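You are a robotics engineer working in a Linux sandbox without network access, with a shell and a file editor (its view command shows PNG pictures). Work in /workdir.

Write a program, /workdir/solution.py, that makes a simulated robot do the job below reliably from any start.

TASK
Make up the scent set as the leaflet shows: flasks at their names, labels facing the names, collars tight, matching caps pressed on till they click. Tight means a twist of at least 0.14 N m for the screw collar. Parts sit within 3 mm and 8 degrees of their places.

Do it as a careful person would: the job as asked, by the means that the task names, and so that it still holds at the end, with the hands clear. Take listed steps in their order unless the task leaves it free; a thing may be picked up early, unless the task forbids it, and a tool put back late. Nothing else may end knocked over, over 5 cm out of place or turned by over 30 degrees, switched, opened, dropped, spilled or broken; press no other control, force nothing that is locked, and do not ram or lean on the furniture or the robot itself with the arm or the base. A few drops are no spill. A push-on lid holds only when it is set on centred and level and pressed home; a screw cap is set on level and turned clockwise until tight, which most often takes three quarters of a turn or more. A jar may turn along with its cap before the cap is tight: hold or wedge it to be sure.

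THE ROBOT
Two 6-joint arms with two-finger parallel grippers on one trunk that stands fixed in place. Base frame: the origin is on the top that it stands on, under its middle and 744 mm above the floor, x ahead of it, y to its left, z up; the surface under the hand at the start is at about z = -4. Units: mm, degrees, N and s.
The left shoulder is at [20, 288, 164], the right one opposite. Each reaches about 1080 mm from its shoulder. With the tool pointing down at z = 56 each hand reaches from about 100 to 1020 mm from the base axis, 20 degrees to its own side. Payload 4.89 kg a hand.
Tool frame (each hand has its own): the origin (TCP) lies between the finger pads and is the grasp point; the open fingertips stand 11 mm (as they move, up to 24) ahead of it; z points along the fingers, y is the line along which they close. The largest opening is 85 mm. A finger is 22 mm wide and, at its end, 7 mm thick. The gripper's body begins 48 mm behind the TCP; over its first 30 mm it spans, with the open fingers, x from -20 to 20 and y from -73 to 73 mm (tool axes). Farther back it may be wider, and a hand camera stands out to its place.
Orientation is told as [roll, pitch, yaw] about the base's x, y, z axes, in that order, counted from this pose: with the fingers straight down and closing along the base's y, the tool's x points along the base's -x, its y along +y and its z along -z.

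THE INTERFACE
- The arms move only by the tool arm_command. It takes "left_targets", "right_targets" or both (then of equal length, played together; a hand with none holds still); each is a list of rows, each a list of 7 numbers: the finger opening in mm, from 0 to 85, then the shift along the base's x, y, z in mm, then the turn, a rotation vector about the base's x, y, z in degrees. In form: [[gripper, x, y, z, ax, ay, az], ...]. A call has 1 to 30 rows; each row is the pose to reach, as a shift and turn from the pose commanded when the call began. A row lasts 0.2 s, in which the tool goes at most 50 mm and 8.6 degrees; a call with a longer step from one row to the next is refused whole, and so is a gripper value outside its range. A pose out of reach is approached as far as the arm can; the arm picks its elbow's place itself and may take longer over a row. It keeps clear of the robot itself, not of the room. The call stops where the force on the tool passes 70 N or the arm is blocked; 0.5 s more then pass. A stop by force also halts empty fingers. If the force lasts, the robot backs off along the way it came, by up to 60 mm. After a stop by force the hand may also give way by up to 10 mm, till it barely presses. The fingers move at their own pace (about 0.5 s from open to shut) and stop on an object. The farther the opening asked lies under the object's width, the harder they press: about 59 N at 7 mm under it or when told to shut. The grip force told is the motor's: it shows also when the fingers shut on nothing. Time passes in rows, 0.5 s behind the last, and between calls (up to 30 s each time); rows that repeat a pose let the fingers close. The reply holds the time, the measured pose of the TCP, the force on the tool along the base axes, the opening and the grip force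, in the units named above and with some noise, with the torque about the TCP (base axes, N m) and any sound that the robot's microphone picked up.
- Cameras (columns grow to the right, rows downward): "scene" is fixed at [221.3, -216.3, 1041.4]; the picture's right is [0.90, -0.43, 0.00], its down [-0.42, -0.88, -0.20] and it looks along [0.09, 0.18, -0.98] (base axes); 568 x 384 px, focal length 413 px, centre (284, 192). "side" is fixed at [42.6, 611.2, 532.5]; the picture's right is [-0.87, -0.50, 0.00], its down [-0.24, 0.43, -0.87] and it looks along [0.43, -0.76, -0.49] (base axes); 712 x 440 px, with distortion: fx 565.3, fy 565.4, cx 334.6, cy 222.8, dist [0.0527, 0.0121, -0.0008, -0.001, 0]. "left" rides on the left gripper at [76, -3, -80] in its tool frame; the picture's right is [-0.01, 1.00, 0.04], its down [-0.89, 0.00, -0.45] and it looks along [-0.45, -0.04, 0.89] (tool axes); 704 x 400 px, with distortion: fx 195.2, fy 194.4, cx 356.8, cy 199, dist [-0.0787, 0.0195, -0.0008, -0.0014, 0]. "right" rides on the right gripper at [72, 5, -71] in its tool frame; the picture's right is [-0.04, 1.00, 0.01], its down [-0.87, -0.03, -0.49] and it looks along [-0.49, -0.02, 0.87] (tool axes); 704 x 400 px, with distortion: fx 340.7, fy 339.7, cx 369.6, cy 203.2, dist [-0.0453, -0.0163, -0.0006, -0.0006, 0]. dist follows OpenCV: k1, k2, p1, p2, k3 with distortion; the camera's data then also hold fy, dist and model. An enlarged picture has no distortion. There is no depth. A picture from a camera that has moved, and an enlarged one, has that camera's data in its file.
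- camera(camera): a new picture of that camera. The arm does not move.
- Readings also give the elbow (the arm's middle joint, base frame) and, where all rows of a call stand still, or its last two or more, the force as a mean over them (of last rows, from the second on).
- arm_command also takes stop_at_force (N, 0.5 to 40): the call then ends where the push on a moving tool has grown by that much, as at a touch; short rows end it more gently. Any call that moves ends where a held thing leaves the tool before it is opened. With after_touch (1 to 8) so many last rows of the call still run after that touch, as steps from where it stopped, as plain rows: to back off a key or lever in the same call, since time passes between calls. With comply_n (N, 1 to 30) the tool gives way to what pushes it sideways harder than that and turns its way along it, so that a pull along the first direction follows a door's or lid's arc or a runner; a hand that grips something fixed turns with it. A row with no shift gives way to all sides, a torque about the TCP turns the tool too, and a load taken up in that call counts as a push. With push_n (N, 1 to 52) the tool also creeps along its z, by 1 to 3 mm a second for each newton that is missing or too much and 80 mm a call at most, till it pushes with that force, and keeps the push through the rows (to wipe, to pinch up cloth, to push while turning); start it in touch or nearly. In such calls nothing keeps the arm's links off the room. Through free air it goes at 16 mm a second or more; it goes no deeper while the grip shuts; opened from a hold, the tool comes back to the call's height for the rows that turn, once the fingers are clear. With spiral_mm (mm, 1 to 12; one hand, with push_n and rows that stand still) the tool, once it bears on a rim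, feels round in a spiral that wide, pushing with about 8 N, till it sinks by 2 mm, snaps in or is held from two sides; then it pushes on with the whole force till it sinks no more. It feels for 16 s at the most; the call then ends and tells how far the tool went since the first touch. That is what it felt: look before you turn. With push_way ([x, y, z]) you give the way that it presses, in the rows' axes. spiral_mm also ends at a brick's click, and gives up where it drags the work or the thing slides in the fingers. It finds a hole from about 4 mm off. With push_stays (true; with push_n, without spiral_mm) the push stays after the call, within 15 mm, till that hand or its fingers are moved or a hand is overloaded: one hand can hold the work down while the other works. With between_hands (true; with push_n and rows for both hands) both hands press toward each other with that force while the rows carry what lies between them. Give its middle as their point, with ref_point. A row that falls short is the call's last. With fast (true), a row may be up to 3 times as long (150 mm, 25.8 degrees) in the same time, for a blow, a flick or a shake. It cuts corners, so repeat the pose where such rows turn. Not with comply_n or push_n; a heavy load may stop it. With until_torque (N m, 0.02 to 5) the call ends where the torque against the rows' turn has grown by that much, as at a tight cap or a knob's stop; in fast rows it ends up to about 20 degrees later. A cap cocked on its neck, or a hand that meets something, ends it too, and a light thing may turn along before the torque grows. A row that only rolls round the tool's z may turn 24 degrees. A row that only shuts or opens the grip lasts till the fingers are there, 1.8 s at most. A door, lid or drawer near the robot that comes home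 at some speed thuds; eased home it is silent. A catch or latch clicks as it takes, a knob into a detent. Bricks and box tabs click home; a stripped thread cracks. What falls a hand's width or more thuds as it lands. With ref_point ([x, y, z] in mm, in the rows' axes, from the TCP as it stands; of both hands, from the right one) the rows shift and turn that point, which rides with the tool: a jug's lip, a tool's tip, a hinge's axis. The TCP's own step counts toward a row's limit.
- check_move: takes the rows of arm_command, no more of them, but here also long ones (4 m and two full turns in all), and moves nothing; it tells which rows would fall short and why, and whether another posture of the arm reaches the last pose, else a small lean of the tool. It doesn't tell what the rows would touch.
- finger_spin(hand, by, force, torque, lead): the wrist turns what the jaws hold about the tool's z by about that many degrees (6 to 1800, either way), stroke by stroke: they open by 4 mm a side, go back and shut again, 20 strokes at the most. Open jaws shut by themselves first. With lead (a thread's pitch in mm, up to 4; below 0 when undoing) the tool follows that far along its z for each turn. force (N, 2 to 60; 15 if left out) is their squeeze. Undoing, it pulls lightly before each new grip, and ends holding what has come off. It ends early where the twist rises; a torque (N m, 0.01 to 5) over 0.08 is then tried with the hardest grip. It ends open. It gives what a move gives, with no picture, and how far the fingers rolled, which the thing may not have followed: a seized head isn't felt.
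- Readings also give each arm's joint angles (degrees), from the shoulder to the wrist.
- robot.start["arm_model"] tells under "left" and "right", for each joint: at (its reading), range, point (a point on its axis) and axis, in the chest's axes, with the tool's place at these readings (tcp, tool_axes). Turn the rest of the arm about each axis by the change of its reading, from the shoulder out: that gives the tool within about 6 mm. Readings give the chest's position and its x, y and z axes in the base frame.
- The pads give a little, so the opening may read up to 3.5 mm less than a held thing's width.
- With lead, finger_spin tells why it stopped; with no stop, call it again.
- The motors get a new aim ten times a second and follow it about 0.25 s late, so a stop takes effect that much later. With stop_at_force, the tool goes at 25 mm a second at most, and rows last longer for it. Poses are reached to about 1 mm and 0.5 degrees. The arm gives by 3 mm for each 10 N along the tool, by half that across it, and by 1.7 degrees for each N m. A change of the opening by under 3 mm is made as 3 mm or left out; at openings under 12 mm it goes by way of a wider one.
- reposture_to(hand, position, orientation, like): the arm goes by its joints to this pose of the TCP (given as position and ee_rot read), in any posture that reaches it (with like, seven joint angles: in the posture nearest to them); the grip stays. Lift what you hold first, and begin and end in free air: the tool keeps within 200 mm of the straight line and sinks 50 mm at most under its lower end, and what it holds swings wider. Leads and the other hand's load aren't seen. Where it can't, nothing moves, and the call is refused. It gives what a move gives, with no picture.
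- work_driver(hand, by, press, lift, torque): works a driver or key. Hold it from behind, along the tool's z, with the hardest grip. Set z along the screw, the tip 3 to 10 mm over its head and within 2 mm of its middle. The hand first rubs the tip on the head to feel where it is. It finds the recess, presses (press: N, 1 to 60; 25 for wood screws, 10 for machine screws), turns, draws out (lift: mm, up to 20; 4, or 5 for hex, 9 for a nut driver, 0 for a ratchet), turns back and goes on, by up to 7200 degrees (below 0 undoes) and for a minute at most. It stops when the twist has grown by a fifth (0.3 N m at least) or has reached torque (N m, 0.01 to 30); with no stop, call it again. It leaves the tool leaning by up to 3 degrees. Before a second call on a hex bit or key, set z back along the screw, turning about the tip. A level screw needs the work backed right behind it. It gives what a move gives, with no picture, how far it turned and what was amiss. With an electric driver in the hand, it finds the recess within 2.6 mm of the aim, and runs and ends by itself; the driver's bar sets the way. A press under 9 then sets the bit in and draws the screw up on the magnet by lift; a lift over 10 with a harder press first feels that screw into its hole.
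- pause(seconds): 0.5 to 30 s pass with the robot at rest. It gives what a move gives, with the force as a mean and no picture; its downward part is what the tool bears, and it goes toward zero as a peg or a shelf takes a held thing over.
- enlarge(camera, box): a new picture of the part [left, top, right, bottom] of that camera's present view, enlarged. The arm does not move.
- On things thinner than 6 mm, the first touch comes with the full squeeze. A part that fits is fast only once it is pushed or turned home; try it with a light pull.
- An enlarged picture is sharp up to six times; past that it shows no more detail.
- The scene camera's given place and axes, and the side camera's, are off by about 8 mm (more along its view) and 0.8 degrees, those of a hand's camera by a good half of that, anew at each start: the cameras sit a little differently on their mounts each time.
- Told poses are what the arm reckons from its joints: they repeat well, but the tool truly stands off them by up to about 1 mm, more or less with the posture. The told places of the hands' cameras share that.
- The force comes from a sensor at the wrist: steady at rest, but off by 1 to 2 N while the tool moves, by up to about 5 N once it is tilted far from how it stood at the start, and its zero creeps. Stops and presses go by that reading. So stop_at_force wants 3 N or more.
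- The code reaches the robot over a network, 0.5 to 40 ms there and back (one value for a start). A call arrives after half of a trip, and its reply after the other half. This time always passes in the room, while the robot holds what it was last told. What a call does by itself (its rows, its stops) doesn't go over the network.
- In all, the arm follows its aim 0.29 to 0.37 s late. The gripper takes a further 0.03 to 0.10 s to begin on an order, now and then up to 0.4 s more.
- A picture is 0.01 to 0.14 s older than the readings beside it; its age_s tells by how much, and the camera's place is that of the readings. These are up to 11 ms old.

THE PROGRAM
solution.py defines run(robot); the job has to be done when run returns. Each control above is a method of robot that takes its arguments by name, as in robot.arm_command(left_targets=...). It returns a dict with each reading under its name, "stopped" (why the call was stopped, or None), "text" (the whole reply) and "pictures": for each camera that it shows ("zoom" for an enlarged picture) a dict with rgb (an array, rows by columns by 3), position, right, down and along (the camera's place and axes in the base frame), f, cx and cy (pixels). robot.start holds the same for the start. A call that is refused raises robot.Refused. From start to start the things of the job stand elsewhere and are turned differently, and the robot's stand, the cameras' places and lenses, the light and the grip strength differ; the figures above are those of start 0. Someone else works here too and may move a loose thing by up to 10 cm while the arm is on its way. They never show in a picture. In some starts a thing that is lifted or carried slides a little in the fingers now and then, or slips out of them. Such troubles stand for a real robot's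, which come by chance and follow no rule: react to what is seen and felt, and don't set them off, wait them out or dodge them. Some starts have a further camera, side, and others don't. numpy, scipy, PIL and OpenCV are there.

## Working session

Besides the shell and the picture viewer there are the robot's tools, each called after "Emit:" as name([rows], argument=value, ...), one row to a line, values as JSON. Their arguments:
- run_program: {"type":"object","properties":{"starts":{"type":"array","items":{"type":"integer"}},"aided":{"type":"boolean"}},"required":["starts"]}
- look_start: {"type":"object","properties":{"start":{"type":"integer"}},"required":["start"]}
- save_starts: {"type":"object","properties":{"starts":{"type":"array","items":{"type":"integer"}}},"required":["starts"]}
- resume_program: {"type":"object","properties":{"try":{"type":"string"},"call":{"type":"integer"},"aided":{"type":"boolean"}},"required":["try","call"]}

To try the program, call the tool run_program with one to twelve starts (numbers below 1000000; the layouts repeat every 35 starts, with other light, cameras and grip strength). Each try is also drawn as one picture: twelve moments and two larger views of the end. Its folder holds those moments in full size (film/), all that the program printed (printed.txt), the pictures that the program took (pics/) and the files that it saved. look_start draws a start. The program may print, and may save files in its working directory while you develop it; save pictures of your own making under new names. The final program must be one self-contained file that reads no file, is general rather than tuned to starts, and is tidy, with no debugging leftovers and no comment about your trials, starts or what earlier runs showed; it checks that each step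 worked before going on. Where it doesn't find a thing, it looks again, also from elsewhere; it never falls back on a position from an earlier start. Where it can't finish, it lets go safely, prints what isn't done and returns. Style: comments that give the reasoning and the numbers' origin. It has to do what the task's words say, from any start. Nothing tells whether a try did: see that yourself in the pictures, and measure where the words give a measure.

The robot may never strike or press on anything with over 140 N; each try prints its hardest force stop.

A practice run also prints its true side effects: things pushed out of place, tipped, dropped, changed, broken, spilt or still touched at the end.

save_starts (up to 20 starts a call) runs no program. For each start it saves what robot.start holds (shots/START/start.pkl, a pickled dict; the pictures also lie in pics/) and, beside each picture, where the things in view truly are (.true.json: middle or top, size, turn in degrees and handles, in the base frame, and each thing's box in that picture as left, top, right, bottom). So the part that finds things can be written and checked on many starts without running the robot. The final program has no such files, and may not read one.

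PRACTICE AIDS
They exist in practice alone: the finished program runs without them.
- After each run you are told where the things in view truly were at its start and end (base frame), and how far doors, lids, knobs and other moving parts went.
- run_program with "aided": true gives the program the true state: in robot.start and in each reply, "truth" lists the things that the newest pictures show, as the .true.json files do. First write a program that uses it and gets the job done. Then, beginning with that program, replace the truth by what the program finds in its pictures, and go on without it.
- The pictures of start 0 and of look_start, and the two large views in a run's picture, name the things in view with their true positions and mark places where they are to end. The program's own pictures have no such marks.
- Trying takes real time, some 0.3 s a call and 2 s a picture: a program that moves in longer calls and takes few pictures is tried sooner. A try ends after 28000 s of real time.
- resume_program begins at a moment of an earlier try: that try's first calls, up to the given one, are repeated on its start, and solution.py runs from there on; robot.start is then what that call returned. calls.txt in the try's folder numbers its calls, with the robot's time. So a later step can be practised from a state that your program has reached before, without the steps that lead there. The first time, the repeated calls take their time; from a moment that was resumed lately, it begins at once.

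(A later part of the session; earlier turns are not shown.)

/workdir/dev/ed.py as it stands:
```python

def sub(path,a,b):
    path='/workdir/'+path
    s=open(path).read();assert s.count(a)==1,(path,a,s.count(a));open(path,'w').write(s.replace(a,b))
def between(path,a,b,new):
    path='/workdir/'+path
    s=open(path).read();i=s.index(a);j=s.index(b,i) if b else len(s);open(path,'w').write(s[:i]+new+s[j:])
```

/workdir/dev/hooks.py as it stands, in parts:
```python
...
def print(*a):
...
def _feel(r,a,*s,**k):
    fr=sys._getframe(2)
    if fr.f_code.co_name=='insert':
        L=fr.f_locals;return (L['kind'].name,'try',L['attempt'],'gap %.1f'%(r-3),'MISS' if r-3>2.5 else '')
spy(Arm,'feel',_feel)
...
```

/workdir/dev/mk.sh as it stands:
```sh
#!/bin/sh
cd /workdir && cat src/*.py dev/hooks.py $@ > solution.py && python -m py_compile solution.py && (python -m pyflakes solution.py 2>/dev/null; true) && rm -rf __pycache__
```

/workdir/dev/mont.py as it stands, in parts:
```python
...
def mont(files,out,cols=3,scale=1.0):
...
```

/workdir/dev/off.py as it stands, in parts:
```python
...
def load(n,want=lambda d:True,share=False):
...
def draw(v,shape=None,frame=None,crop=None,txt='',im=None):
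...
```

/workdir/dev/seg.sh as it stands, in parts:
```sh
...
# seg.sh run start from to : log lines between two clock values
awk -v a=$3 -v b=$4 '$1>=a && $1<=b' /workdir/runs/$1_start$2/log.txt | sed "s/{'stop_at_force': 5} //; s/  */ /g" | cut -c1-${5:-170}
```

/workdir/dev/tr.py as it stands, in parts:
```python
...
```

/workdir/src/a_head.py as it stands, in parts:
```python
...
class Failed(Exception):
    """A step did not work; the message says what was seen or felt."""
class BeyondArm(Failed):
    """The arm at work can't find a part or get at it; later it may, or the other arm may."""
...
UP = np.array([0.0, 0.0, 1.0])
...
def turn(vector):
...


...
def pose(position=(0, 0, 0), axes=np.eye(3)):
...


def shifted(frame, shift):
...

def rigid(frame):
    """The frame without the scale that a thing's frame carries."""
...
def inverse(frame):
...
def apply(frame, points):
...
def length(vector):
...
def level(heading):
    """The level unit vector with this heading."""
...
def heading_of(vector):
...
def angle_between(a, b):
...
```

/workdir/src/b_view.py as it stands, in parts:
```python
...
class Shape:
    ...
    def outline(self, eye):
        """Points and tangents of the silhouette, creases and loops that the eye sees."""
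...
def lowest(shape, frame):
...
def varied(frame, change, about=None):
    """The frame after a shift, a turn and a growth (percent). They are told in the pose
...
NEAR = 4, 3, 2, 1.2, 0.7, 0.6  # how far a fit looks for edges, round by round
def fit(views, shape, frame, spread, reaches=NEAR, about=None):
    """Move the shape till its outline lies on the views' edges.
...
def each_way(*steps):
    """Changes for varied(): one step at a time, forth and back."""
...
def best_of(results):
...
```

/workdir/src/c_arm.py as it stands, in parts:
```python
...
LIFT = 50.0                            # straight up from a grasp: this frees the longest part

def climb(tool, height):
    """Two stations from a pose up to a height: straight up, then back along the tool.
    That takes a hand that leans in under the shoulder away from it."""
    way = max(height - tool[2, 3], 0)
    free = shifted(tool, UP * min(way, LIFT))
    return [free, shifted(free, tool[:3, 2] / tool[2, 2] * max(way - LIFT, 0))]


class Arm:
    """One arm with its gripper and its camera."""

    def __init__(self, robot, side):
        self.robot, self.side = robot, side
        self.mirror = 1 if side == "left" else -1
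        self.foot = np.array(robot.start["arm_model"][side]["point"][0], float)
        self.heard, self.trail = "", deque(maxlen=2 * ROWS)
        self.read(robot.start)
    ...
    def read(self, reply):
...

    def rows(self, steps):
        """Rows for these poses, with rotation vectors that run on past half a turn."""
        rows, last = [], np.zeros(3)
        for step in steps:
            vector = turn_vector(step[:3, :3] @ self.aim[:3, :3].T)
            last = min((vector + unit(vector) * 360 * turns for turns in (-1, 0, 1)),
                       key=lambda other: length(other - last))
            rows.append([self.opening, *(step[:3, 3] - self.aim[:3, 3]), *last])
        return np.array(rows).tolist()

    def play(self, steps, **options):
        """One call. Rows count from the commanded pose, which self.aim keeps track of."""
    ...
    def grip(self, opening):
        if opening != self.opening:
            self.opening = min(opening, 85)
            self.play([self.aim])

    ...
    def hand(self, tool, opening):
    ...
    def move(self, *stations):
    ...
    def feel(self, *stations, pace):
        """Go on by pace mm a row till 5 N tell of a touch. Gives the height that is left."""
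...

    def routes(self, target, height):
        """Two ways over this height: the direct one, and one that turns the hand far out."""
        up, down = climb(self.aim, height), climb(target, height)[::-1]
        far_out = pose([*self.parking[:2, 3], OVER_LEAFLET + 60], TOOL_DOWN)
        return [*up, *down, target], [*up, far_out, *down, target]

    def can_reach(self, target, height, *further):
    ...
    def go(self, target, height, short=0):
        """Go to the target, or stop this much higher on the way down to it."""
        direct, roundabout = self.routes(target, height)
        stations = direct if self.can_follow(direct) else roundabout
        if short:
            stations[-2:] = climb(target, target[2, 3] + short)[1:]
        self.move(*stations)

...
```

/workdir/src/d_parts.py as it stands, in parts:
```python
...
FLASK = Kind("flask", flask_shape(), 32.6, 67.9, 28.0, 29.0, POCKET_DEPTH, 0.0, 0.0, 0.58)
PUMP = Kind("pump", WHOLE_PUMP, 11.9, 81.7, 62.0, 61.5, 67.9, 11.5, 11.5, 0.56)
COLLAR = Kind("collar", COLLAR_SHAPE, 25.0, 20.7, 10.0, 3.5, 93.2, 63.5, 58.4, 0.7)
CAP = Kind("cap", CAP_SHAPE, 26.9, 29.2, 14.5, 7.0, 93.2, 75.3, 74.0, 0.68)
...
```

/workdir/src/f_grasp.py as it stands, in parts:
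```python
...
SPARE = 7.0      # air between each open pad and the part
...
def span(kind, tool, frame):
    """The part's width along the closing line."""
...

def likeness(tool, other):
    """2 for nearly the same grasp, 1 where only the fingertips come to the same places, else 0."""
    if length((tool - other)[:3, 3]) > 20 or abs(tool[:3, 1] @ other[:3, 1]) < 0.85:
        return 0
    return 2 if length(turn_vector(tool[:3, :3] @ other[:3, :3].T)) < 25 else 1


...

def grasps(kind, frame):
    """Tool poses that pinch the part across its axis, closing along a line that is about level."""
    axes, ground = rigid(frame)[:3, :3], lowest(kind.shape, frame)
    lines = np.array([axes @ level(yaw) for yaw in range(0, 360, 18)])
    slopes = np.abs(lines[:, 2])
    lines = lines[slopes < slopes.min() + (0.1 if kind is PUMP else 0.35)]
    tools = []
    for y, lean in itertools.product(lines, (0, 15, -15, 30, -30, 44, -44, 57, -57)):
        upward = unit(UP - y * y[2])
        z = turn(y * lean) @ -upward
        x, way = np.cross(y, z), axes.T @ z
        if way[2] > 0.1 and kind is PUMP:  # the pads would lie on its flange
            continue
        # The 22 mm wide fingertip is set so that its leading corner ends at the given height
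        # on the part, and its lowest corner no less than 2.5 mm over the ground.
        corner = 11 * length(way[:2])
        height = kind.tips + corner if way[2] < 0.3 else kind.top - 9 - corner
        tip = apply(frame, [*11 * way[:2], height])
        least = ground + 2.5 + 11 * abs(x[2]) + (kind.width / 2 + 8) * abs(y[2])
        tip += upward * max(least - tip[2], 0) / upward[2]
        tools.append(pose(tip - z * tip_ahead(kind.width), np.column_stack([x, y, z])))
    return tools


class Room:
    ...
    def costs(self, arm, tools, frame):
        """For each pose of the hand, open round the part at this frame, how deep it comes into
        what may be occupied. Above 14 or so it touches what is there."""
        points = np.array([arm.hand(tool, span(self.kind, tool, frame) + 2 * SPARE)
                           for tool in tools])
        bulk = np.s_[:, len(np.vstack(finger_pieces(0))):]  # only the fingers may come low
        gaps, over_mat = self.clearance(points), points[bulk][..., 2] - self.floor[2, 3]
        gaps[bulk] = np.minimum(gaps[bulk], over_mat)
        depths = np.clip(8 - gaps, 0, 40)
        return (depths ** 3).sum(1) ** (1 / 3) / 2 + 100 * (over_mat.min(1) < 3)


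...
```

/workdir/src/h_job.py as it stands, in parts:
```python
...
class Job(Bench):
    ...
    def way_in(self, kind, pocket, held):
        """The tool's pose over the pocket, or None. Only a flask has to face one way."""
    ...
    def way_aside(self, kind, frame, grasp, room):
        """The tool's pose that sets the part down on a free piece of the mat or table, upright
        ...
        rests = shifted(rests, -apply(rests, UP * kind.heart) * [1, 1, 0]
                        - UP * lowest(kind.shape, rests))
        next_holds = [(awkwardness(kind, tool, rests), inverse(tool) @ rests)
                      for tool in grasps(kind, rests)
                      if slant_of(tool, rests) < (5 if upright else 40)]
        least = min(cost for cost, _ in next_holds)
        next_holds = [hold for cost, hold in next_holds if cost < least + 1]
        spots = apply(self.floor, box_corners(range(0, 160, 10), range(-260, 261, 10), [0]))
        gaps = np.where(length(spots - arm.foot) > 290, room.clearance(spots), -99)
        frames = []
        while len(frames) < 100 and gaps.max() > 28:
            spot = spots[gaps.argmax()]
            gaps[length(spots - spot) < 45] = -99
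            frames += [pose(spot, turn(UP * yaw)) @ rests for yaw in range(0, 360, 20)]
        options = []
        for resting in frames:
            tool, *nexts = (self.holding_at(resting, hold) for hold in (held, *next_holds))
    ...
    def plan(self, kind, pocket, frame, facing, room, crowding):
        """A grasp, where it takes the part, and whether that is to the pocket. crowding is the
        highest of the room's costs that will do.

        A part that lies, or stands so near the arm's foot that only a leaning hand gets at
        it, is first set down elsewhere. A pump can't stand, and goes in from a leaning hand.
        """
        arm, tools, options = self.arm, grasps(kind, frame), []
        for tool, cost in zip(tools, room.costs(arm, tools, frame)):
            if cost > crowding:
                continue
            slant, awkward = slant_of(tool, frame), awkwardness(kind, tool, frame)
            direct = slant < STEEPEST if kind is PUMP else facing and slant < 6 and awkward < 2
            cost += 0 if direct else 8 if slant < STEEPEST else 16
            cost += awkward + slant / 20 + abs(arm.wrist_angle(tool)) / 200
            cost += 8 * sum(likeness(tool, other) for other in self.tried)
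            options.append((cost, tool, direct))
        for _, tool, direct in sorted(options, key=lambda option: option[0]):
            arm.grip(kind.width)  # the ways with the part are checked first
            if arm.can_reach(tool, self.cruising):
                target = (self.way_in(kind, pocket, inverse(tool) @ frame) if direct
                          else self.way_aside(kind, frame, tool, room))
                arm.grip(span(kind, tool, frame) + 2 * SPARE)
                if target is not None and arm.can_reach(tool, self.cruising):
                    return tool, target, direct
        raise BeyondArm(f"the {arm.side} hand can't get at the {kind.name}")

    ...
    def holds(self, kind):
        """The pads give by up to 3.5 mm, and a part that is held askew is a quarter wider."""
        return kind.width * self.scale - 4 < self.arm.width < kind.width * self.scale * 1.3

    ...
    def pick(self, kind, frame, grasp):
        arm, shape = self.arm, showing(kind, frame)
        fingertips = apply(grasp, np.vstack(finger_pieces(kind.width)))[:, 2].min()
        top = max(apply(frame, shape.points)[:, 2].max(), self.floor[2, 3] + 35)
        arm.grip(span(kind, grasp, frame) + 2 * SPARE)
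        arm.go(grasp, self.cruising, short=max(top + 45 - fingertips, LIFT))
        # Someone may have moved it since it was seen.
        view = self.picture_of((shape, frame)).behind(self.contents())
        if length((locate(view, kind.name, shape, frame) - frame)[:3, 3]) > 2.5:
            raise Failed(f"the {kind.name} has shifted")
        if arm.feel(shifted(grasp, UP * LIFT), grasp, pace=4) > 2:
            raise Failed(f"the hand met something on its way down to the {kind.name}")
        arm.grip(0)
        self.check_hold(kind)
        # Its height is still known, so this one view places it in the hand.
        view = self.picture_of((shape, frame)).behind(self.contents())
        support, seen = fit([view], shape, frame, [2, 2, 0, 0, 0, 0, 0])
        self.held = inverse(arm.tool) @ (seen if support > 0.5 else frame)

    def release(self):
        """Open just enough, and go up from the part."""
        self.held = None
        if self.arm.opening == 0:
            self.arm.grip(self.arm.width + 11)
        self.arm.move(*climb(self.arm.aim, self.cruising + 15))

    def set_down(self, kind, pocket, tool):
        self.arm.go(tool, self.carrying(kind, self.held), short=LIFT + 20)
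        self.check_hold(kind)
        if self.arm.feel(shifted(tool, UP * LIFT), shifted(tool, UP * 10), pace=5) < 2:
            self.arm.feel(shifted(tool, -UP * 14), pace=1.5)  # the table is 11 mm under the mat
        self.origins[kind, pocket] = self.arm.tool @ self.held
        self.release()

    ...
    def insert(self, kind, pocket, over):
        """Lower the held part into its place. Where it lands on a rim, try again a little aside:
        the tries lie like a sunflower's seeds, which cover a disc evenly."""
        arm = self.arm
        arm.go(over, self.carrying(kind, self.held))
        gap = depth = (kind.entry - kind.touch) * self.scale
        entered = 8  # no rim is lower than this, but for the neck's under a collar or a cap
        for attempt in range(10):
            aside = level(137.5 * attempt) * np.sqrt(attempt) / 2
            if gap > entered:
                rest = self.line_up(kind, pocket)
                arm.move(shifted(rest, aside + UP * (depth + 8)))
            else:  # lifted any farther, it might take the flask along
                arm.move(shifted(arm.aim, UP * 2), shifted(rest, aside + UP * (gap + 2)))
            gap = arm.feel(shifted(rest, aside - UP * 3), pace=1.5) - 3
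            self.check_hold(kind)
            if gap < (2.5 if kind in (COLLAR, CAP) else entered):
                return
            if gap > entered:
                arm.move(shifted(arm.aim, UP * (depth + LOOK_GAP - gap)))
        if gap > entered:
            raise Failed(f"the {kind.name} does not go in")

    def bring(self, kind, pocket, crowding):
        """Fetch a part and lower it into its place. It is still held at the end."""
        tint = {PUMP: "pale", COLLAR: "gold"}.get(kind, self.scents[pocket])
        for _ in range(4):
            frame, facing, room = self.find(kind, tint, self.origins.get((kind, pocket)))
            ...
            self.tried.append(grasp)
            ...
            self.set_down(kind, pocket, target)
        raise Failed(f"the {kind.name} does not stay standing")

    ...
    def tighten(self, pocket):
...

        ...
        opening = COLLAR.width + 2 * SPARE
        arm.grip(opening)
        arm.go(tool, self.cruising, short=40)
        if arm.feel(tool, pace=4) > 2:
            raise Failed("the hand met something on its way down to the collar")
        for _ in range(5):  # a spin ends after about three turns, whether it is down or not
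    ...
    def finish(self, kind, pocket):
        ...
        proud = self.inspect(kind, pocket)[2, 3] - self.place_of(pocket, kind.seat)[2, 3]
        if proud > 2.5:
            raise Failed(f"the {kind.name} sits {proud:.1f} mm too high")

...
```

```bash
cd /workdir && python - <<'E'
exec(open('/workdir/dev/ed.py').read())
between('src/c_arm.py','def climb(tool, height):','class Arm:','')
sub('src/c_arm.py','''    def routes(self, target, height):
        """Two ways over this height: the direct one, and one that turns the hand far out."""
        up, down = climb(self.aim, height), climb(target, height)[::-1]
''','''    def above(self, tool):
        """Where the way straight up from a pose ends. Near the foot the shoulder overhangs."""
        return shifted(tool, UP * np.interp(self.radius(tool[:3, 3]), [120, 170], [10, LIFT]))

    def climb(self, tool, height):
        """Two stations from a pose up to a height: straight up, then back along the tool.
        That takes a hand that leans in under the shoulder away from it."""
        free = shifted(tool, UP * max(min(height, self.above(tool)[2, 3]) - tool[2, 3], 0))
        return [free, shifted(free, tool[:3, 2] / tool[2, 2] * max(height - free[2, 3], 0))]

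    def routes(self, target, height):
        """Two ways over this height: the direct one, and one that turns the hand far out."""
        up, down = self.climb(self.aim, height), self.climb(target, height)[::-1]
''')
sub('src/c_arm.py','stations[-2:] = climb(','stations[-2:] = self.climb(')
sub('src/c_arm.py','''    def rows(self, steps):''','''    def radius(self, points):
        return length((points - self.foot)[..., :2])

    def rows(self, steps):''')
sub('src/c_arm.py','''        if opening != self.opening:
            self.opening = min(opening, 85)
            self.play([self.aim])''','''        opening = min(round(opening), 85)
        if opening != self.opening:
            self.opening = opening
            self.play([self.aim])''')
sub('src/f_grasp.py','''def likeness(tool, other):''','''def underfoot(arm, kind, frame):
    """The robot keeps its fingers 100 mm from the foot's axis. A part hardly farther off is
    reached only with the fingers spread round the foot, and with a shallow grasp."""
    return arm.radius(apply(frame, UP * kind.heart)) < 120


def opening_for(arm, kind, tool, frame):
    return 85 if underfoot(arm, kind, frame) else span(kind, tool, frame) + 2 * SPARE


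def likeness(tool, other):''')
sub('src/f_grasp.py','''def grasps(kind, frame):
    """Tool poses that pinch the part across its axis, closing along a line that is about level."""
    axes, ground = rigid(frame)[:3, :3], lowest(kind.shape, frame)
    lines = np.array([axes @ level(yaw) for yaw in range(0, 360, 18)])''','''def grasps(kind, frame, shallow=False):
    """Tool poses that pinch the part across its axis, closing along a line that is about level."""
    axes, ground = rigid(frame)[:3, :3], lowest(kind.shape, frame)
    lines = np.array([axes @ level(yaw) for yaw in range(0, 360, 9 if shallow else 18)])''')
sub('src/f_grasp.py','tip = apply(frame, [*11 * way[:2], height])','tip = apply(frame, [*(0 if shallow else 11) * way[:2], height])')
sub('src/f_grasp.py','''        points = np.array([arm.hand(tool, span(self.kind, tool, frame) + 2 * SPARE)
''','''        points = np.array([arm.hand(tool, opening_for(arm, self.kind, tool, frame))
''')
sub('src/h_job.py','gaps = np.where(length(spots - arm.foot) > 290,','gaps = np.where(arm.radius(spots) > 290,')
sub('src/h_job.py','''        arm, tools, options = self.arm, grasps(kind, frame), []
''','''        arm, options = self.arm, []
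        tools = grasps(kind, frame, shallow=underfoot(arm, kind, frame))
''')
sub('src/h_job.py','''            arm.grip(kind.width)  # the ways with the part are checked first
            if arm.can_reach(tool, self.cruising):
                target = (self.way_in(kind, pocket, inverse(tool) @ frame) if direct
                          else self.way_aside(kind, frame, tool, room))
                arm.grip(span(kind, tool, frame) + 2 * SPARE)
                if target is not None and arm.can_reach(tool, self.cruising):
                    return tool, target, direct''','''            arm.grip(opening_for(arm, kind, tool, frame))
            if arm.can_reach(tool, self.cruising):
                arm.grip(kind.width)
                target = (self.way_in(kind, pocket, inverse(tool) @ frame) if direct
                          else self.way_aside(kind, frame, tool, room))
                if target is not None:
                    return tool, target, direct''')
sub('src/h_job.py','''        """The pads give by up to 3.5 mm, and a part that is held askew is a quarter wider."""
        return kind.width * self.scale - 4 < self.arm.width < kind.width * self.scale * 1.3''','''        """The pads give by up to 3.5 mm. A part may be held askew, a flask by its corners."""
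        width = kind.width * self.scale
        return width - 4 < self.arm.width < width * (1.45 if kind is FLASK else 1.3)''')
sub('src/h_job.py','arm.grip(span(kind, grasp, frame) + 2 * SPARE)','arm.grip(opening_for(arm, kind, grasp, frame))')
sub('src/h_job.py','if arm.feel(shifted(grasp, UP * LIFT), grasp, pace=4) > 2:','if arm.feel(arm.above(grasp), grasp, pace=4) > 2:')
sub('src/h_job.py','self.arm.move(*climb(self.arm.aim','self.arm.move(*self.arm.climb(self.arm.aim')
sub('src/h_job.py','if self.arm.feel(shifted(tool, UP * LIFT), shifted','if self.arm.feel(self.arm.above(tool), shifted')
sub('src/h_job.py','''        raise Failed(f"the {kind.name} does not stay standing")''','''        raise BeyondArm(f"the {self.arm.side} hand gets no grasp that will fit the {kind.name}")''')
E
grep -n "climb\|LIFT" src/*.py; grep -n -B12 -A12 "pump try 0 gap 4" runs/025_start12/log.txt | sed "s/{'stop_at_force': 5} //; s/  */ /g" | cut -c1-160; grep -n -A14 "pump try 2 gap 4" runs/025_start12/log.txt | sed "s/{'stop_at_force': 5} //; s/  */ /g" | cut -c1-160
```

```text
src/c_arm.py:6:LIFT = 50.0                            # straight up from a grasp: this frees the longest part
src/c_arm.py:171:        return shifted(tool, UP * np.interp(self.radius(tool[:3, 3]), [120, 170], [10, LIFT]))
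src/c_arm.py:173:    def climb(self, tool, height):
src/c_arm.py:181:        up, down = self.climb(self.aim, height), self.climb(target, height)[::-1]
src/c_arm.py:193:            stations[-2:] = self.climb(target, target[2, 3] + short)[1:]
src/h_job.py:120:        arm.go(grasp, self.cruising, short=max(top + 45 - fingertips, LIFT))
src/h_job.py:139:        self.arm.move(*self.arm.climb(self.arm.aim, self.cruising + 15))
src/h_job.py:142:        self.arm.go(tool, self.carrying(kind, self.held), short=LIFT + 20)
78- 410 388 feel pump try 0 gap 0.1 
79- 416 395 see_fitted v91 0.92 d[-0.7 -0.3 0.7]
80- 416 395 inspect [ 0.1 -0.3 0.7]
81- 416 395 finish ===== pump 2 True real 767
82- 424 405 identify pump pale [92, 94] [438.9 268.4 68.1] 0.78 [437.5 268.1 7.1] h4.1 t0.3
83- 429 410 plan [439.0 264.9 94.7] y-68 l15 cost 3.2 span 12 -> [311.3 -94.8 200.6] y-53 l15 True
84- 437 416 pick v97 0.82 d[0.3 0.2 0.1]
85- 437 416 pick w 11.9 held [-19.2 0.2 86.1]
86- 441 419 see_in_hand v98 0.87 d[-13.4 0.1 -8.2] r[ -0.1 -11.8 -0.0]
87- 442 421 see_in_hand v99 0.86 d[-0.0 0.0 0.1]
88- 442 421 flask v99 0.81 d[-0.7 0.2 0.0] r[ 0.0 0.0 -0.1]
89- 446 423 > [313.3, -97.3, 155.8] F [-0.7, 0.7, 1.7] w 11.9 {'stopped': 'touch'}
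90: 446 423 feel pump try 0 gap 47.3 MISS
91- 447 425 see_in_hand v100 0.90 d[ 0.0 0.2 -0.1]
92- 447 425 flask v100 0.85 d[2.3 0.2 0.0] r[ 0.0 0.0 -0.7]
93- 452 427 > [313.2, -95.4, 155.7] F [-0.6, 0.8, 1.1] w 11.9 {'stopped': 'touch'}
94- 452 427 feel pump try 1 gap 47.4 MISS
95- 453 429 see_in_hand v101 0.91 d[ 0.2 0.0 -0.4]
96- 453 429 flask v101 0.81 d[-0.0 -0.3 0.0] r[0.0 0.0 0.4]
97- 457 431 > [313.9, -98.2, 155.4] F [-0.5, 1.0, 1.2] w 11.9 {'stopped': 'touch'}
98- 457 431 feel pump try 2 gap 47.5 MISS
99- 458 433 see_in_hand v102 0.87 d[-0.4 0.1 1.2] r[-0.1 0.1 -0.0]
100- 458 433 flask v102 0.83 d[-0.6 0.2 0.0]
101- 463 435 > [312.8, -96.2, 155.9] F [-0.2, 1.0, 1.7] w 11.9 {'stopped': 'touch'}
102- 463 435 feel pump try 3 gap 46.8 MISS
98: 457 431 feel pump try 2 gap 47.5 MISS
99- 458 433 see_in_hand v102 0.87 d[-0.4 0.1 1.2] r[-0.1 0.1 -0.0]
100- 458 433 flask v102 0.83 d[-0.6 0.2 0.0]
101- 463 435 > [312.8, -96.2, 155.9] F [-0.2, 1.0, 1.7] w 11.9 {'stopped': 'touch'}
102- 463 435 feel pump try 3 gap 46.8 MISS
103- 464 437 see_in_hand v103 0.96 d[11.8 -0.4 10.4] r[ 0.3 12.2 0.1]
104- 465 439 see_in_hand v104 0.91 d[ 0.0 0.3 -0.6] r[ 0.0 -0.1 0.0]
105- 477 442 feel pump try 4 gap -2.1 
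106- 483 449 flask v105 0.81 d[0.0 0.2 0.0] r[0.0 0.0 0.4]
107- 483 449 see_fitted v105 0.92 d[-1.5 0.6 0.4]
108- 483 449 inspect [-1.4 0.9 0.4]
109- 483 449 finish ===== pump 3 True real 907
110- 494 458 match_tray 106 [302.8 8.3 28.4] h3.9 t0.0 0.74
111- 511 492 identify collar gold [113, 115] [ 450.4 -296.5 38.4] 0.53 [ 453.1 -300.7 16.1] h-131.3 t8.6
112- 532 502 identify collar gold [117, 119] [ 286.5 -180.5 10.3] 0.95 [ 287.7 -179.3 2.9] h3.9 t0.4
```

```bash
cd /workdir && cat > dev/c29.py <<'E'
exec(open('/workdir/dev/off.py').read())
ims=[]
for v in load((25,12),lambda d:d['n'] in(98,99,102,103,104)):
    tool=v.arm.tool;f0=tool@v.d['held']
    pads = pose(apply(tool, [0, 0, 15]), turn(UP * heading_of(tool[:3, 1])))
    sp=[0.3, 0.15, 4, 4, 0.3, 0, 0]
    R=[fit([v],PUMP.shape,varied(f0,c,pads),sp,NEAR,pads) for c in [np.zeros(7)]+each_way(0,0,6,12)]
    print(v.n,[('%.2f'%s,'%.0f'%angle_between(f[:3,2],f0[:3,2])) for s,f in R])
    ims.append(draw(v,PUMP.shape,f0,420,'%d prior'%v.n))
    if v.n==98:
        ims.append(draw(v,PUMP.shape,R[0][1],420,'first'));ims.append(draw(v,PUMP.shape,best_of(R)[1],420,'best'))
mont(ims,'dev/m1.png',4)
E
python dev/c29.py
```

```text
98 [('0.80', '0'), ('0.80', '0'), ('0.80', '0'), ('0.57', '12'), ('0.87', '12')]
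99 [('0.86', '0'), ('0.82', '0'), ('0.86', '0'), ('0.91', '13'), ('0.79', '5')]
102 [('0.87', '0'), ('0.86', '0'), ('0.84', '0'), ('0.91', '12'), ('0.83', '0')]
103 [('0.81', '0'), ('0.83', '0'), ('0.82', '0'), ('0.96', '12'), ('0.79', '0')]
104 [('0.91', '0'), ('0.92', '0'), ('0.90', '0'), ('0.50', '11'), ('0.71', '12')]
```

View /workdir/dev/m1.png

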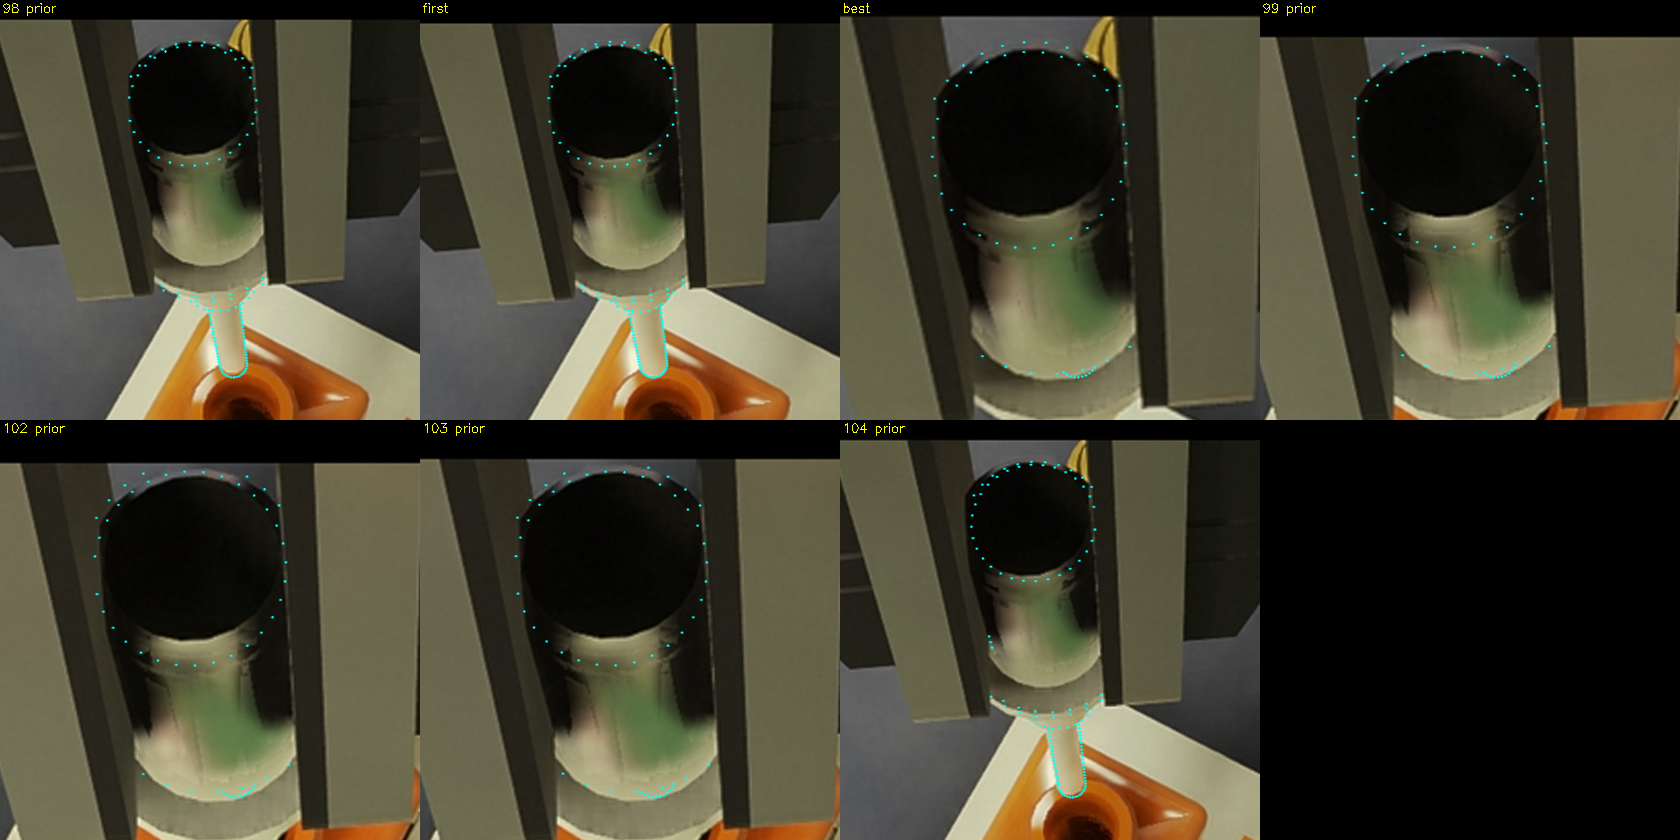

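```bash
cd /workdir && python - <<'E'
exec(open('/workdir/dev/ed.py').read())
between('src/b_view.py','    They count only where they do clearly better."""','def each_way','''    They count only where they do clearly better, and not just by hiding some of the outline."""
    def merit(support, fitted):
        return (support - 0.5) * len(shape.outline(apply(inverse(fitted), views[0].eye))[0])

    best = fit(views, shape, frame, spread, reaches, about)
    to_beat = merit(best[0] + 0.05, best[1])
    for change in changes:
        if best[0] > 0.85:
            break
        trial = fit(views, shape, varied(frame, change, about), spread, reaches, about)
        if merit(*trial) > to_beat:
            best, to_beat = trial, merit(*trial)
    return best


''')
E
F="s/{'stop_at_force': 5} //; s/  */ /g"
grep -n -B22 -A16 "too high" runs/025_start8/log.txt | sed "$F" | cut -c1-150; echo; grep -n -B9 -A3 "collar try 0 gap [23]" runs/025_start20/log.txt | sed "$F" | cut -c1-150;  grep -n -A14 "collar try 9" runs/025_start20/log.txt | sed "$F" | cut -c1-200; echo; grep -n -B5 -A8 "met something" runs/025_start12/log.txt | sed "$F" | cut -c1-150
```

```text
213-1257 995 > {} [245.6, -94.1, 120.4] F [-2.7, -1.9, 14.3] w 26.8 {'heard': 'snap'}
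214-1257 995 play [245.6 -94.1 120.4] [-2.7 -1.9 14.3]
215-1258 996 play [245.4 -94.3 120.5] [-0.4 -0.3 1.0]
216-1264 1003 flask v191 0.81 d[0.8 0.3 0.0] r[0.0 0.0 0.6]
217-1264 1003 see_fitted v191 0.92 d[ 0.0 0.0 -0.1]
218-1264 1003 inspect [0.8 0.3 0.6]
219-1264 1003 finish ===== cap 2 True real 2840
220-1271 1013 identify cap amber [192, 194] [ 418.4 -253.4 12.9] 0.83 [ 419.2 -253.3 5.8] h0.2 t0.3
221-1278 1018 plan [ 419.2 -253.2 35.8] y36 l0 cost 7.2 span 27 -> [ 245.1 -161.0 171.2] y36 l0 True
222-1286 1024 pick v197 0.95 d[-0.0 0.5 0.0]
223-1286 1024 pick w 26.4 held [ 0.1 -0.3 30.3]
224-1289 1027 see_in_hand v198 0.93 d[-0.0 0.2 0.4] r[-0.1 0.7 0.0]
225-1289 1027 flask v198 0.82 d[0.9 0.0 0.0] r[0.0 0.0 0.3]
226-1295 1029 > [246.2, -161.0, 122.0] F [-0.1, -0.1, 1.5] w 26.4 {'stopped': 'touch'}
227-1295 1029 feel cap try 0 gap 0.3 
228-1296 1030 play [ 246.3 -160.9 121.8] [-1.3 -0.9 8.0]
229-1297 1031 > {} [246.1, -160.9, 120.7] F [-3.3, -2.0, 15.2] w 26.4 {'heard': 'snap'}
230-1297 1031 play [ 246.1 -160.9 120.7] [-3.3 -2.0 15.2]
231-1298 1032 play [ 245.9 -161.1 120.7] [ 0.2 -0.3 1.3]
232-1303 1039 flask v199 0.82 d[-1.3 0.3 0.0] r[ 0.0 0.0 -0.1]
233-1303 1039 see_fitted v199 0.91 d[0.0 0.0 2.6]
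234-1303 1039 inspect [-1.3 0.3 3.2]
235:1303 1039 amber cap: the cap sits 3.2 mm too high
236-1314 1049 flask v200 0.78 d[-1.3 0.3 0.0] r[ 0.0 0.0 -0.2]
237-1314 1049 see_fitted v200 0.90 d[0.0 0.0 2.5]
238-1314 1049 inspect [-1.3 0.3 3.2]
239-1322 1054 play [ 243.9 -160.3 142.9] [ 0.1 -0.6 1.1]
240-1327 1061 flask v201 0.80 d[0.4 0.1 0.0]
241-1327 1061 see_fitted v201 0.93 d[ 0.0 0.0 -0.1]
242-1327 1061 inspect [0.4 0.1 0.6]
243-1327 1061 finish ===== cap 3 True real 2967
244-1333 1065 VERDICT OK worst 1.5 tray moved d[0.3 0.0 0.0]

95- 477 434 finish ===== pump 3 True real 891
96- 488 443 match_tray 100 [275.6 -26.8 29.4] h4.4 t0.0 0.73
97- 505 477 identify collar gold [107, 109] [ 409.3 -306.1 11.7] 0.96 [ 407.8 -305.1 5.1] h4.4 t0.2
98- 511 482 plan [ 407.8 -305.1 31.6] y-68 l0 cost 0.0 span 25 -> [268.1 71.0 164.0] y52 l0 True
99- 519 488 pick v112 0.99 d[0.1 0.3 0.0]
100- 519 488 pick w 24.8 held [ 0.1 0.2 26.8]
101- 525 491 see_in_hand v113 0.96 d[-0.1 -0.0 -0.5] r[ 0.0 -0.1 -0.0]
102- 525 491 pump v113 0.86 d[-1.4 -0.0 0.0]
103- 531 493 > [266.9, 70.5, 105.9] F [0.2, -0.4, 0.7] w 24.8 {'stopped': 'touch'}
104: 531 493 feel collar try 0 gap 3.0 MISS
105- 534 495 > [267.5, 71.0, 105.8] F [1.2, -0.8, 0.2] w 24.8 {'stopped': 'touch'}
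106- 534 495 feel collar try 1 gap 2.9 MISS
107- 537 497 > [267.3, 70.8, 105.7] F [0.6, 0.0, 0.4] w 24.8 {'stopped': 'touch'}
--
131- 681 535 inspect [ 0.2 -0.1 -0.2]
132- 681 535 finish ===== collar 0 True real 1464
133- 688 545 identify collar gold [116, 118] [ 267.0 -274.0 11.7] 0.92 [ 266.6 -273.0 4.9] h4.4 t0.5
134- 694 550 plan [ 266.5 -273.0 31.4] y4 l0 cost 0.0 span 25 -> [272.8 5.7 164.0] y49 l0 True
135- 704 556 pick v121 0.99 d[ 0.4 -0.1 0.0]
136- 704 556 pick w 24.8 held [ 0.7 0.2 26.6]
137- 707 559 see_in_hand v122 0.92 d[-0.0 -0.3 -0.5] r[-0.0 -0.2 0.0]
138- 707 559 pump v122 0.81 d[ 0.9 -0.4 0.0]
139- 714 561 > [273.6, 6.0, 105.4] F [0.6, -0.1, 0.1] w 24.8 {'stopped': 'touch'}
140: 714 561 feel collar try 0 gap 2.6 MISS
141- 717 563 > [273.5, 6.7, 105.5] F [0.5, -0.3, 0.8] w 24.8 {'stopped': 'touch'}
142- 717 563 feel collar try 1 gap 2.7 MISS
143- 719 565 > [273.5, 6.1, 105.3] F [0.4, -0.3, 0.4] w 24.8 {'stopped': 'touch'}
--
162- 855 599 inspect [0.1 0.0 0.3]
163- 855 599 finish ===== collar 1 True real 1935
164- 861 609 identify collar gold [125, 127] [397.2 -91.5 11.7] 0.95 [396.1 -91.3 5.1] h4.4 t0.2
165- 867 614 plan [396.0 -91.3 31.6] y40 l0 cost 0.0 span 25 -> [277.9 -59.2 164.0] y40 l0 True
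166- 878 620 pick v130 0.99 d[ 0.8 -0.1 -0.0]
167- 878 620 pick w 24.8 held [ 1.0 0.2 26.8]
168- 880 623 see_in_hand v131 0.96 d[-0.0 0.0 -0.1]
169- 880 623 pump v131 0.89 d[ 1.2 -0.4 0.0]
170- 887 625 > [278.6, -59.3, 106.0] F [0.3, -0.2, -0.1] w 24.8 {'stopped': 'touch'}
171: 887 625 feel collar try 0 gap 2.7 MISS
172- 889 627 > [278.3, -58.9, 105.9] F [0.3, -0.6, 0.4] w 24.8 {'stopped': 'touch'}
173- 889 627 feel collar try 1 gap 2.6 MISS
174- 892 629 > [278.9, -59.3, 105.8] F [-0.3, 0.3, 0.1] w 24.8 {'stopped': 'touch'}
122: 556 511 feel collar try 9 gap 2.9 MISS
123- 562 518 see_fitted v114 0.94 d[0.0 0.0 5.2]
124- 562 518 inspect [-0.8 0.4 7.8]
125- 633 523 > {'hand': 'right', 'by': 1400, 'force': 10, 'torque': 0.06, 'lead': 2.0} [267.0, 70.7, 102.6] F [0.4, -0.5, -0.3] w 37.2 {'fingers rolled': 1050.0, 'strokes': 7}
126- 667 524 > {'hand': 'right', 'by': 1400, 'force': 10, 'torque': 0.06, 'lead': 2.0} [267.1, 71.1, 100.9] F [0.8, -0.2, -0.4] w 36.7 {'stopped': 'the twist at the wrist rose to the torque asked for'
127- 671 527 > {'push_n': 20} [267.4, 71.2, 100.8] F [-2.4, -5.1, 19.6] w 24.8 {}
128- 676 528 > {'push_n': 20, 'until_torque': 0.3} [268.5, 71.6, 99.6] F [0.6, -0.3, 1.3] w 23.6 {'stopped': 'stopped in row 11 (right hand): the torque grew by the amount asked; the commanded pose is
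129- 681 535 flask v115 0.83 d[ 0.2 -0.1 0.0] r[ 0.0 0.0 -0.4]
130- 681 535 see_fitted v115 0.93 d[ 0.0 0.0 -2.7]
131- 681 535 inspect [ 0.2 -0.1 -0.2]
132- 681 535 finish ===== collar 0 True real 1464
133- 688 545 identify collar gold [116, 118] [ 267.0 -274.0 11.7] 0.92 [ 266.6 -273.0 4.9] h4.4 t0.5
134- 694 550 plan [ 266.5 -273.0 31.4] y4 l0 cost 0.0 span 25 -> [272.8 5.7 164.0] y49 l0 True
135- 704 556 pick v121 0.99 d[ 0.4 -0.1 0.0]
136- 704 556 pick w 24.8 held [ 0.7 0.2 26.6]
--
189: 910 643 feel collar try 9 gap 2.8 MISS
190- 916 650 flask v132 0.81 d[0.6 0.0 0.0] r[0.0 0.0 0.3]
191- 916 650 see_fitted v132 0.94 d[0.0 0.0 3.8]
192- 916 650 inspect [ 0.6 -0.0 6.4]
193- 986 655 > {'hand': 'right', 'by': 1400, 'force': 10, 'torque': 0.06, 'lead': 2.0} [277.9, -60.1, 101.3] F [0.4, 0.1, -0.5] w 37.6 {'fingers rolled': 1050.0, 'strokes': 7}
194-1021 656 > {'hand': 'right', 'by': 1400, 'force': 10, 'torque': 0.06, 'lead': 2.0} [278.5, -59.1, 100.2] F [0.5, 0.2, -0.5] w 37.2 {'stopped': 'the twist at the wrist rose to the torque asked for'
195-1025 659 > {'push_n': 20} [278.7, -58.7, 100.2] F [-4.0, -3.3, 19.3] w 24.0 {}
196-1028 660 > {'push_n': 20, 'until_torque': 0.3} [279.0, -58.8, 100.0] F [-0.2, 0.0, 1.7] w 23.6 {'stopped': 'stopped in row 6 (right hand): the torque grew by the amount asked; the commanded pose i
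197-1033 667 see_fitted v133 0.93 d[ 0.0 0.0 -1.7]
198-1033 667 inspect [-0.2 -0.2 0.8]
199-1033 667 finish ===== collar 2 True real 2433
200-1039 677 identify collar gold [134, 136] [ 261.2 -211.7 11.7] 0.92 [ 262.1 -210.5 4.7] h4.4 t0.6
201-1045 682 plan [ 262.0 -210.6 31.2] y58 l0 cost 0.1 span 25 -> [ 283.2 -124.3 164.0] y28 l0 True
202-1054 688 pick v139 0.98 d[ 0.5 -0.1 0.0]
203-1054 688 pick w 23.6 held [ 0.4 -0.1 26.7]

145- 828 592 inspect [ 0.5 0.0 -0.1]
146- 828 592 finish ===== collar 1 True real 1834
147- 835 602 identify collar gold [135, 137] [ 459.1 -115.9 10.3] 0.94 [ 458.5 -117.4 2.8] h3.9 t0.3
148- 840 607 plan [ 458.6 -117.4 29.4] y22 l0 cost 3.4 span 25 -> [305.0 -25.1 165.3] y37 l0 True
149- 849 611 > [458.1, -117.0, 34.8] F [-0.4, 0.2, 0.2] w 39.7 {'stopped': 'touch'}
150: 849 611 lime collar: the hand met something on its way down to the collar
151- 860 621 match_tray 140 [302.8 8.4 28.4] h3.9 t0.0 0.75
152- 876 655 identify collar gold [147, 149] [ 458.6 -117.4 12.9] 0.96 [ 458.2 -117.5 3.0] h3.9 t0.1
153- 882 660 plan [ 458.2 -117.5 29.6] y-14 l0 cost 2.9 span 25 -> [305.0 -24.9 165.3] y46 l0 True
154- 891 666 pick v152 0.99 d[ 0.1 -0.1 -0.0]
155- 891 666 pick w 25.1 held [ 0.4 0.1 26.5]
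156- 894 669 see_in_hand v153 0.98 d[ 0.0 -0.1 0.2] r[ 0.0 -0.2 -0.0]
157- 901 671 > [305.1, -25.2, 104.6] F [-0.5, -0.1, 0.9] w 25.1 {'stopped': 'touch'}
158- 901 671 feel collar try 0 gap 1.4 
```

```bash
cd /workdir && for d in runs/021_* runs/025_*; do echo "$(basename $d) collar $(grep -o 'feel collar try . gap [-0-9.]*' $d/log.txt | awk '{print $6}' | head -5| xargs) | cap $(grep -o 'feel cap try . gap [-0-9.]*' $d/log.txt | awk '{print $6}' | xargs) | pump $(grep -o 'feel pump try . gap [-0-9.]*' $d/log.txt | awk '{print $6}' | xargs)| flask $(grep -o 'feel flask try . gap [-0-9.]*' $d/log.txt | awk '{print $6}' | xargs)"; done; python - <<'E'
import glob,re,collections,numpy as np
D=collections.defaultdict(list)
for f in glob.glob('/workdir/runs/02[15]_*/log.txt'):
    L=open(f).read().split('\n')
    for a,b in zip(L,L[1:]):
        if '=====' in b and 'inspect' in a:
            D[b.split()[4]].append([float(x) for x in re.findall(r'-?\d+\.\d',a)])
for k,v in D.items():
    v=np.array(v);print(k,len(v),np.percentile(v,[0,5,50,95,100],axis=0).round(1).T.tolist())
E
```

```text
021_start11 collar 0.8 -0.2 0.4 0.8 | cap -0.4 -0.3 0.5 0.2 | pump 0.2 -2.4 1.0 1.0| flask 0.9 0.2 2.1 0.9
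021_start14 collar 1.1 0.3 0.2 0.6 | cap 0.4 0.5 0.7 0.1 | pump -0.1 0.0 0.4 0.0| flask 0.7 0.8 1.2 0.7
021_start16 collar  | cap  | pump | flask 1.6 0.2 1.5
021_start2 collar 1.0 0.9 0.6 0.1 | cap 0.0 0.5 0.1 0.9 | pump 0.4 -0.2 0.1 -0.0| flask 0.3 -0.2 1.2 1.4
021_start22 collar 2.1 2.2 2.3 2.1 | cap 0.7 0.1 0.5 0.7 | pump 0.2 0.3 -0.1 0.4| flask -0.1 0.4 -0.3 -0.2
021_start26 collar 1.3 2.1 2.3 1.4 | cap 0.3 0.2 -0.1 0.1 | pump 0.8 1.4 0.8 0.4| flask 1.1 1.3 1.3 1.4
021_start27 collar 2.3 1.6 1.8 2.3 | cap -0.4 0.1 -0.0 0.3 | pump 0.6 0.6 0.1 0.4| flask 2.2 2.3 0.9 1.3
021_start28 collar 0.5 0.6 0.2 -0.2 | cap 0.5 0.3 0.4 0.9 | pump 0.5 -0.1 0.5 -0.3| flask 1.3 0.8 1.6 0.8
021_start31 collar  | cap  | pump | flask 1.1 2.0 2.4
021_start6 collar 1.6 1.6 1.1 1.3 | cap 0.4 0.6 0.6 0.4 | pump 0.7 0.2 0.3 1.2| flask 1.3 0.5 1.3 0.7
021_start7 collar 2.0 2.0 1.8 1.8 | cap 0.4 -0.2 0.4 0.3 | pump 0.3 0.5 0.7 -0.0| flask 1.4 0.8 1.2 1.6
021_start9 collar 1.7 1.7 2.0 2.2 | cap -0.0 0.1 0.3 0.5 | pump 0.1 0.6 0.4 -0.7| flask 0.9 0.6 0.3 0.3
025_start12 collar 1.8 2.1 1.4 2.0 | cap 0.1 0.5 -0.3 0.7 | pump 0.7 0.3 0.1 47.3 47.4 47.5 46.8 -2.1| flask 1.1 1.5 1.4 2.2
025_start13 collar 0.8 0.8 1.6 1.4 | cap 0.6 1.3 0.9 0.9 | pump -0.1 0.5 0.3 -0.2| flask 0.9 0.7 0.5 1.5
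025_start15 collar 0.8 1.5 -0.2 0.6 | cap 0.3 0.6 -0.4 0.9 | pump 0.6 0.8 -0.0 0.6| flask 0.9 1.8 0.6 2.5
025_start16 collar 0.4 -0.5 0.2 0.1 | cap 0.5 0.2 0.1 0.3 | pump 0.0 0.9 0.4 1.1| flask 1.4 0.6 0.8 1.0
025_start18 collar -0.3 -1.0 4.9 4.8 -0.1 | cap 0.3 -0.5 -0.0 3.6 0.2 | pump -0.2 -0.3 0.1 -0.2| flask 1.2 0.6 1.3 0.7
025_start19 collar 1.1 1.0 0.8 0.6 | cap -0.2 -0.8 -0.6 -0.5 | pump 1.0 0.7 1.3 0.1| flask 0.2 1.0 0.9 1.2
025_start20 collar 3.0 2.9 2.8 2.8 2.9 | cap 0.7 0.5 0.8 0.5 | pump -0.6 1.3 2.0 1.4| flask 0.8 -0.1 0.2 0.8
025_start21 collar 0.9 0.8 1.1 | cap 0.3 0.4 0.3 | pump 0.2 0.7 0.7| flask 1.2 1.3 0.7
025_start3 collar 2.0 2.4 2.2 1.9 | cap -0.2 0.4 0.7 0.1 | pump 1.8 0.7 -0.2 0.5| flask 1.4 0.9 1.0 1.4
025_start31 collar 0.8 0.5 0.6 | cap 0.7 0.2 1.2 | pump 1.2 -0.6 0.1| flask 1.3 1.6 0.8
025_start4 collar 1.9 1.6 1.3 1.1 | cap -0.3 -0.2 -0.0 -0.1 | pump 0.1 0.7 0.1 0.4| flask 0.1 0.8 0.8 0.2
025_start8 collar 0.5 1.2 0.5 0.5 | cap 1.2 0.6 0.5 0.3 | pump 0.2 0.5 1.1 0.6| flask 1.8 0.8 0.5 1.5
flask 92 [[-0.1, 0.1, 0.5, 0.9, 0.9], [-0.5, -0.4, 0.0, 0.3, 0.6], [0.0, 0.0, 0.0, 0.0, 0.0]]
pump 86 [[-1.4, -1.0, -0.0, 0.9, 1.0], [-1.3, -1.0, -0.3, 0.6, 1.0], [-0.1, 0.1, 0.6, 0.9, 1.1]]
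collar 86 [[-0.4, -0.3, 0.4, 1.0, 1.2], [-0.5, -0.3, -0.1, 0.3, 0.4], [-1.2, -0.9, -0.1, 0.8, 0.9]]
cap 86 [[-0.3, -0.1, 0.5, 0.8, 0.8], [-0.5, -0.4, 0.2, 0.5, 0.7], [0.4, 0.4, 0.6, 0.7, 0.8]]
```

```bash
cd /workdir && python - <<'E'
exec(open('/workdir/dev/ed.py').read())
sub('src/d_parts.py','93.2, 63.5, 58.4, 0.7)','93.2, 64.5, 58.4, 0.7)')
sub('src/h_job.py','if gap < (2.5 if kind in (COLLAR, CAP) else entered):','if gap < (2.8 if kind in (COLLAR, CAP) else entered):')
sub('src/h_job.py','        if proud > 2.5:\n','        if proud > 3.5:  # one view tells a height to 3 mm; a loose collar is 4 mm higher or more\n')
sub('src/h_job.py','''            arm.grip(opening)
            if "torque grew" in str(twist["stopped"]):
                return self.release()
''','''            on_collar = pose(arm.position, tool[:3, :3])
            arm.grip(opening)
            if "torque grew" in str(twist["stopped"]):
                return self.release()
            arm.move(on_collar)
''')
sub('dev/hooks.py',"'MISS' if r-3>2.5","'MISS' if r-3>2.8")
E
dev/mk.sh; awk 'length>100' src/*.py; ls runs/025_start20 | grep -v '^v[0-9]'
```

```text
calls.txt
film
film.png
log.txt
pics
printed.txt
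solution.py
```

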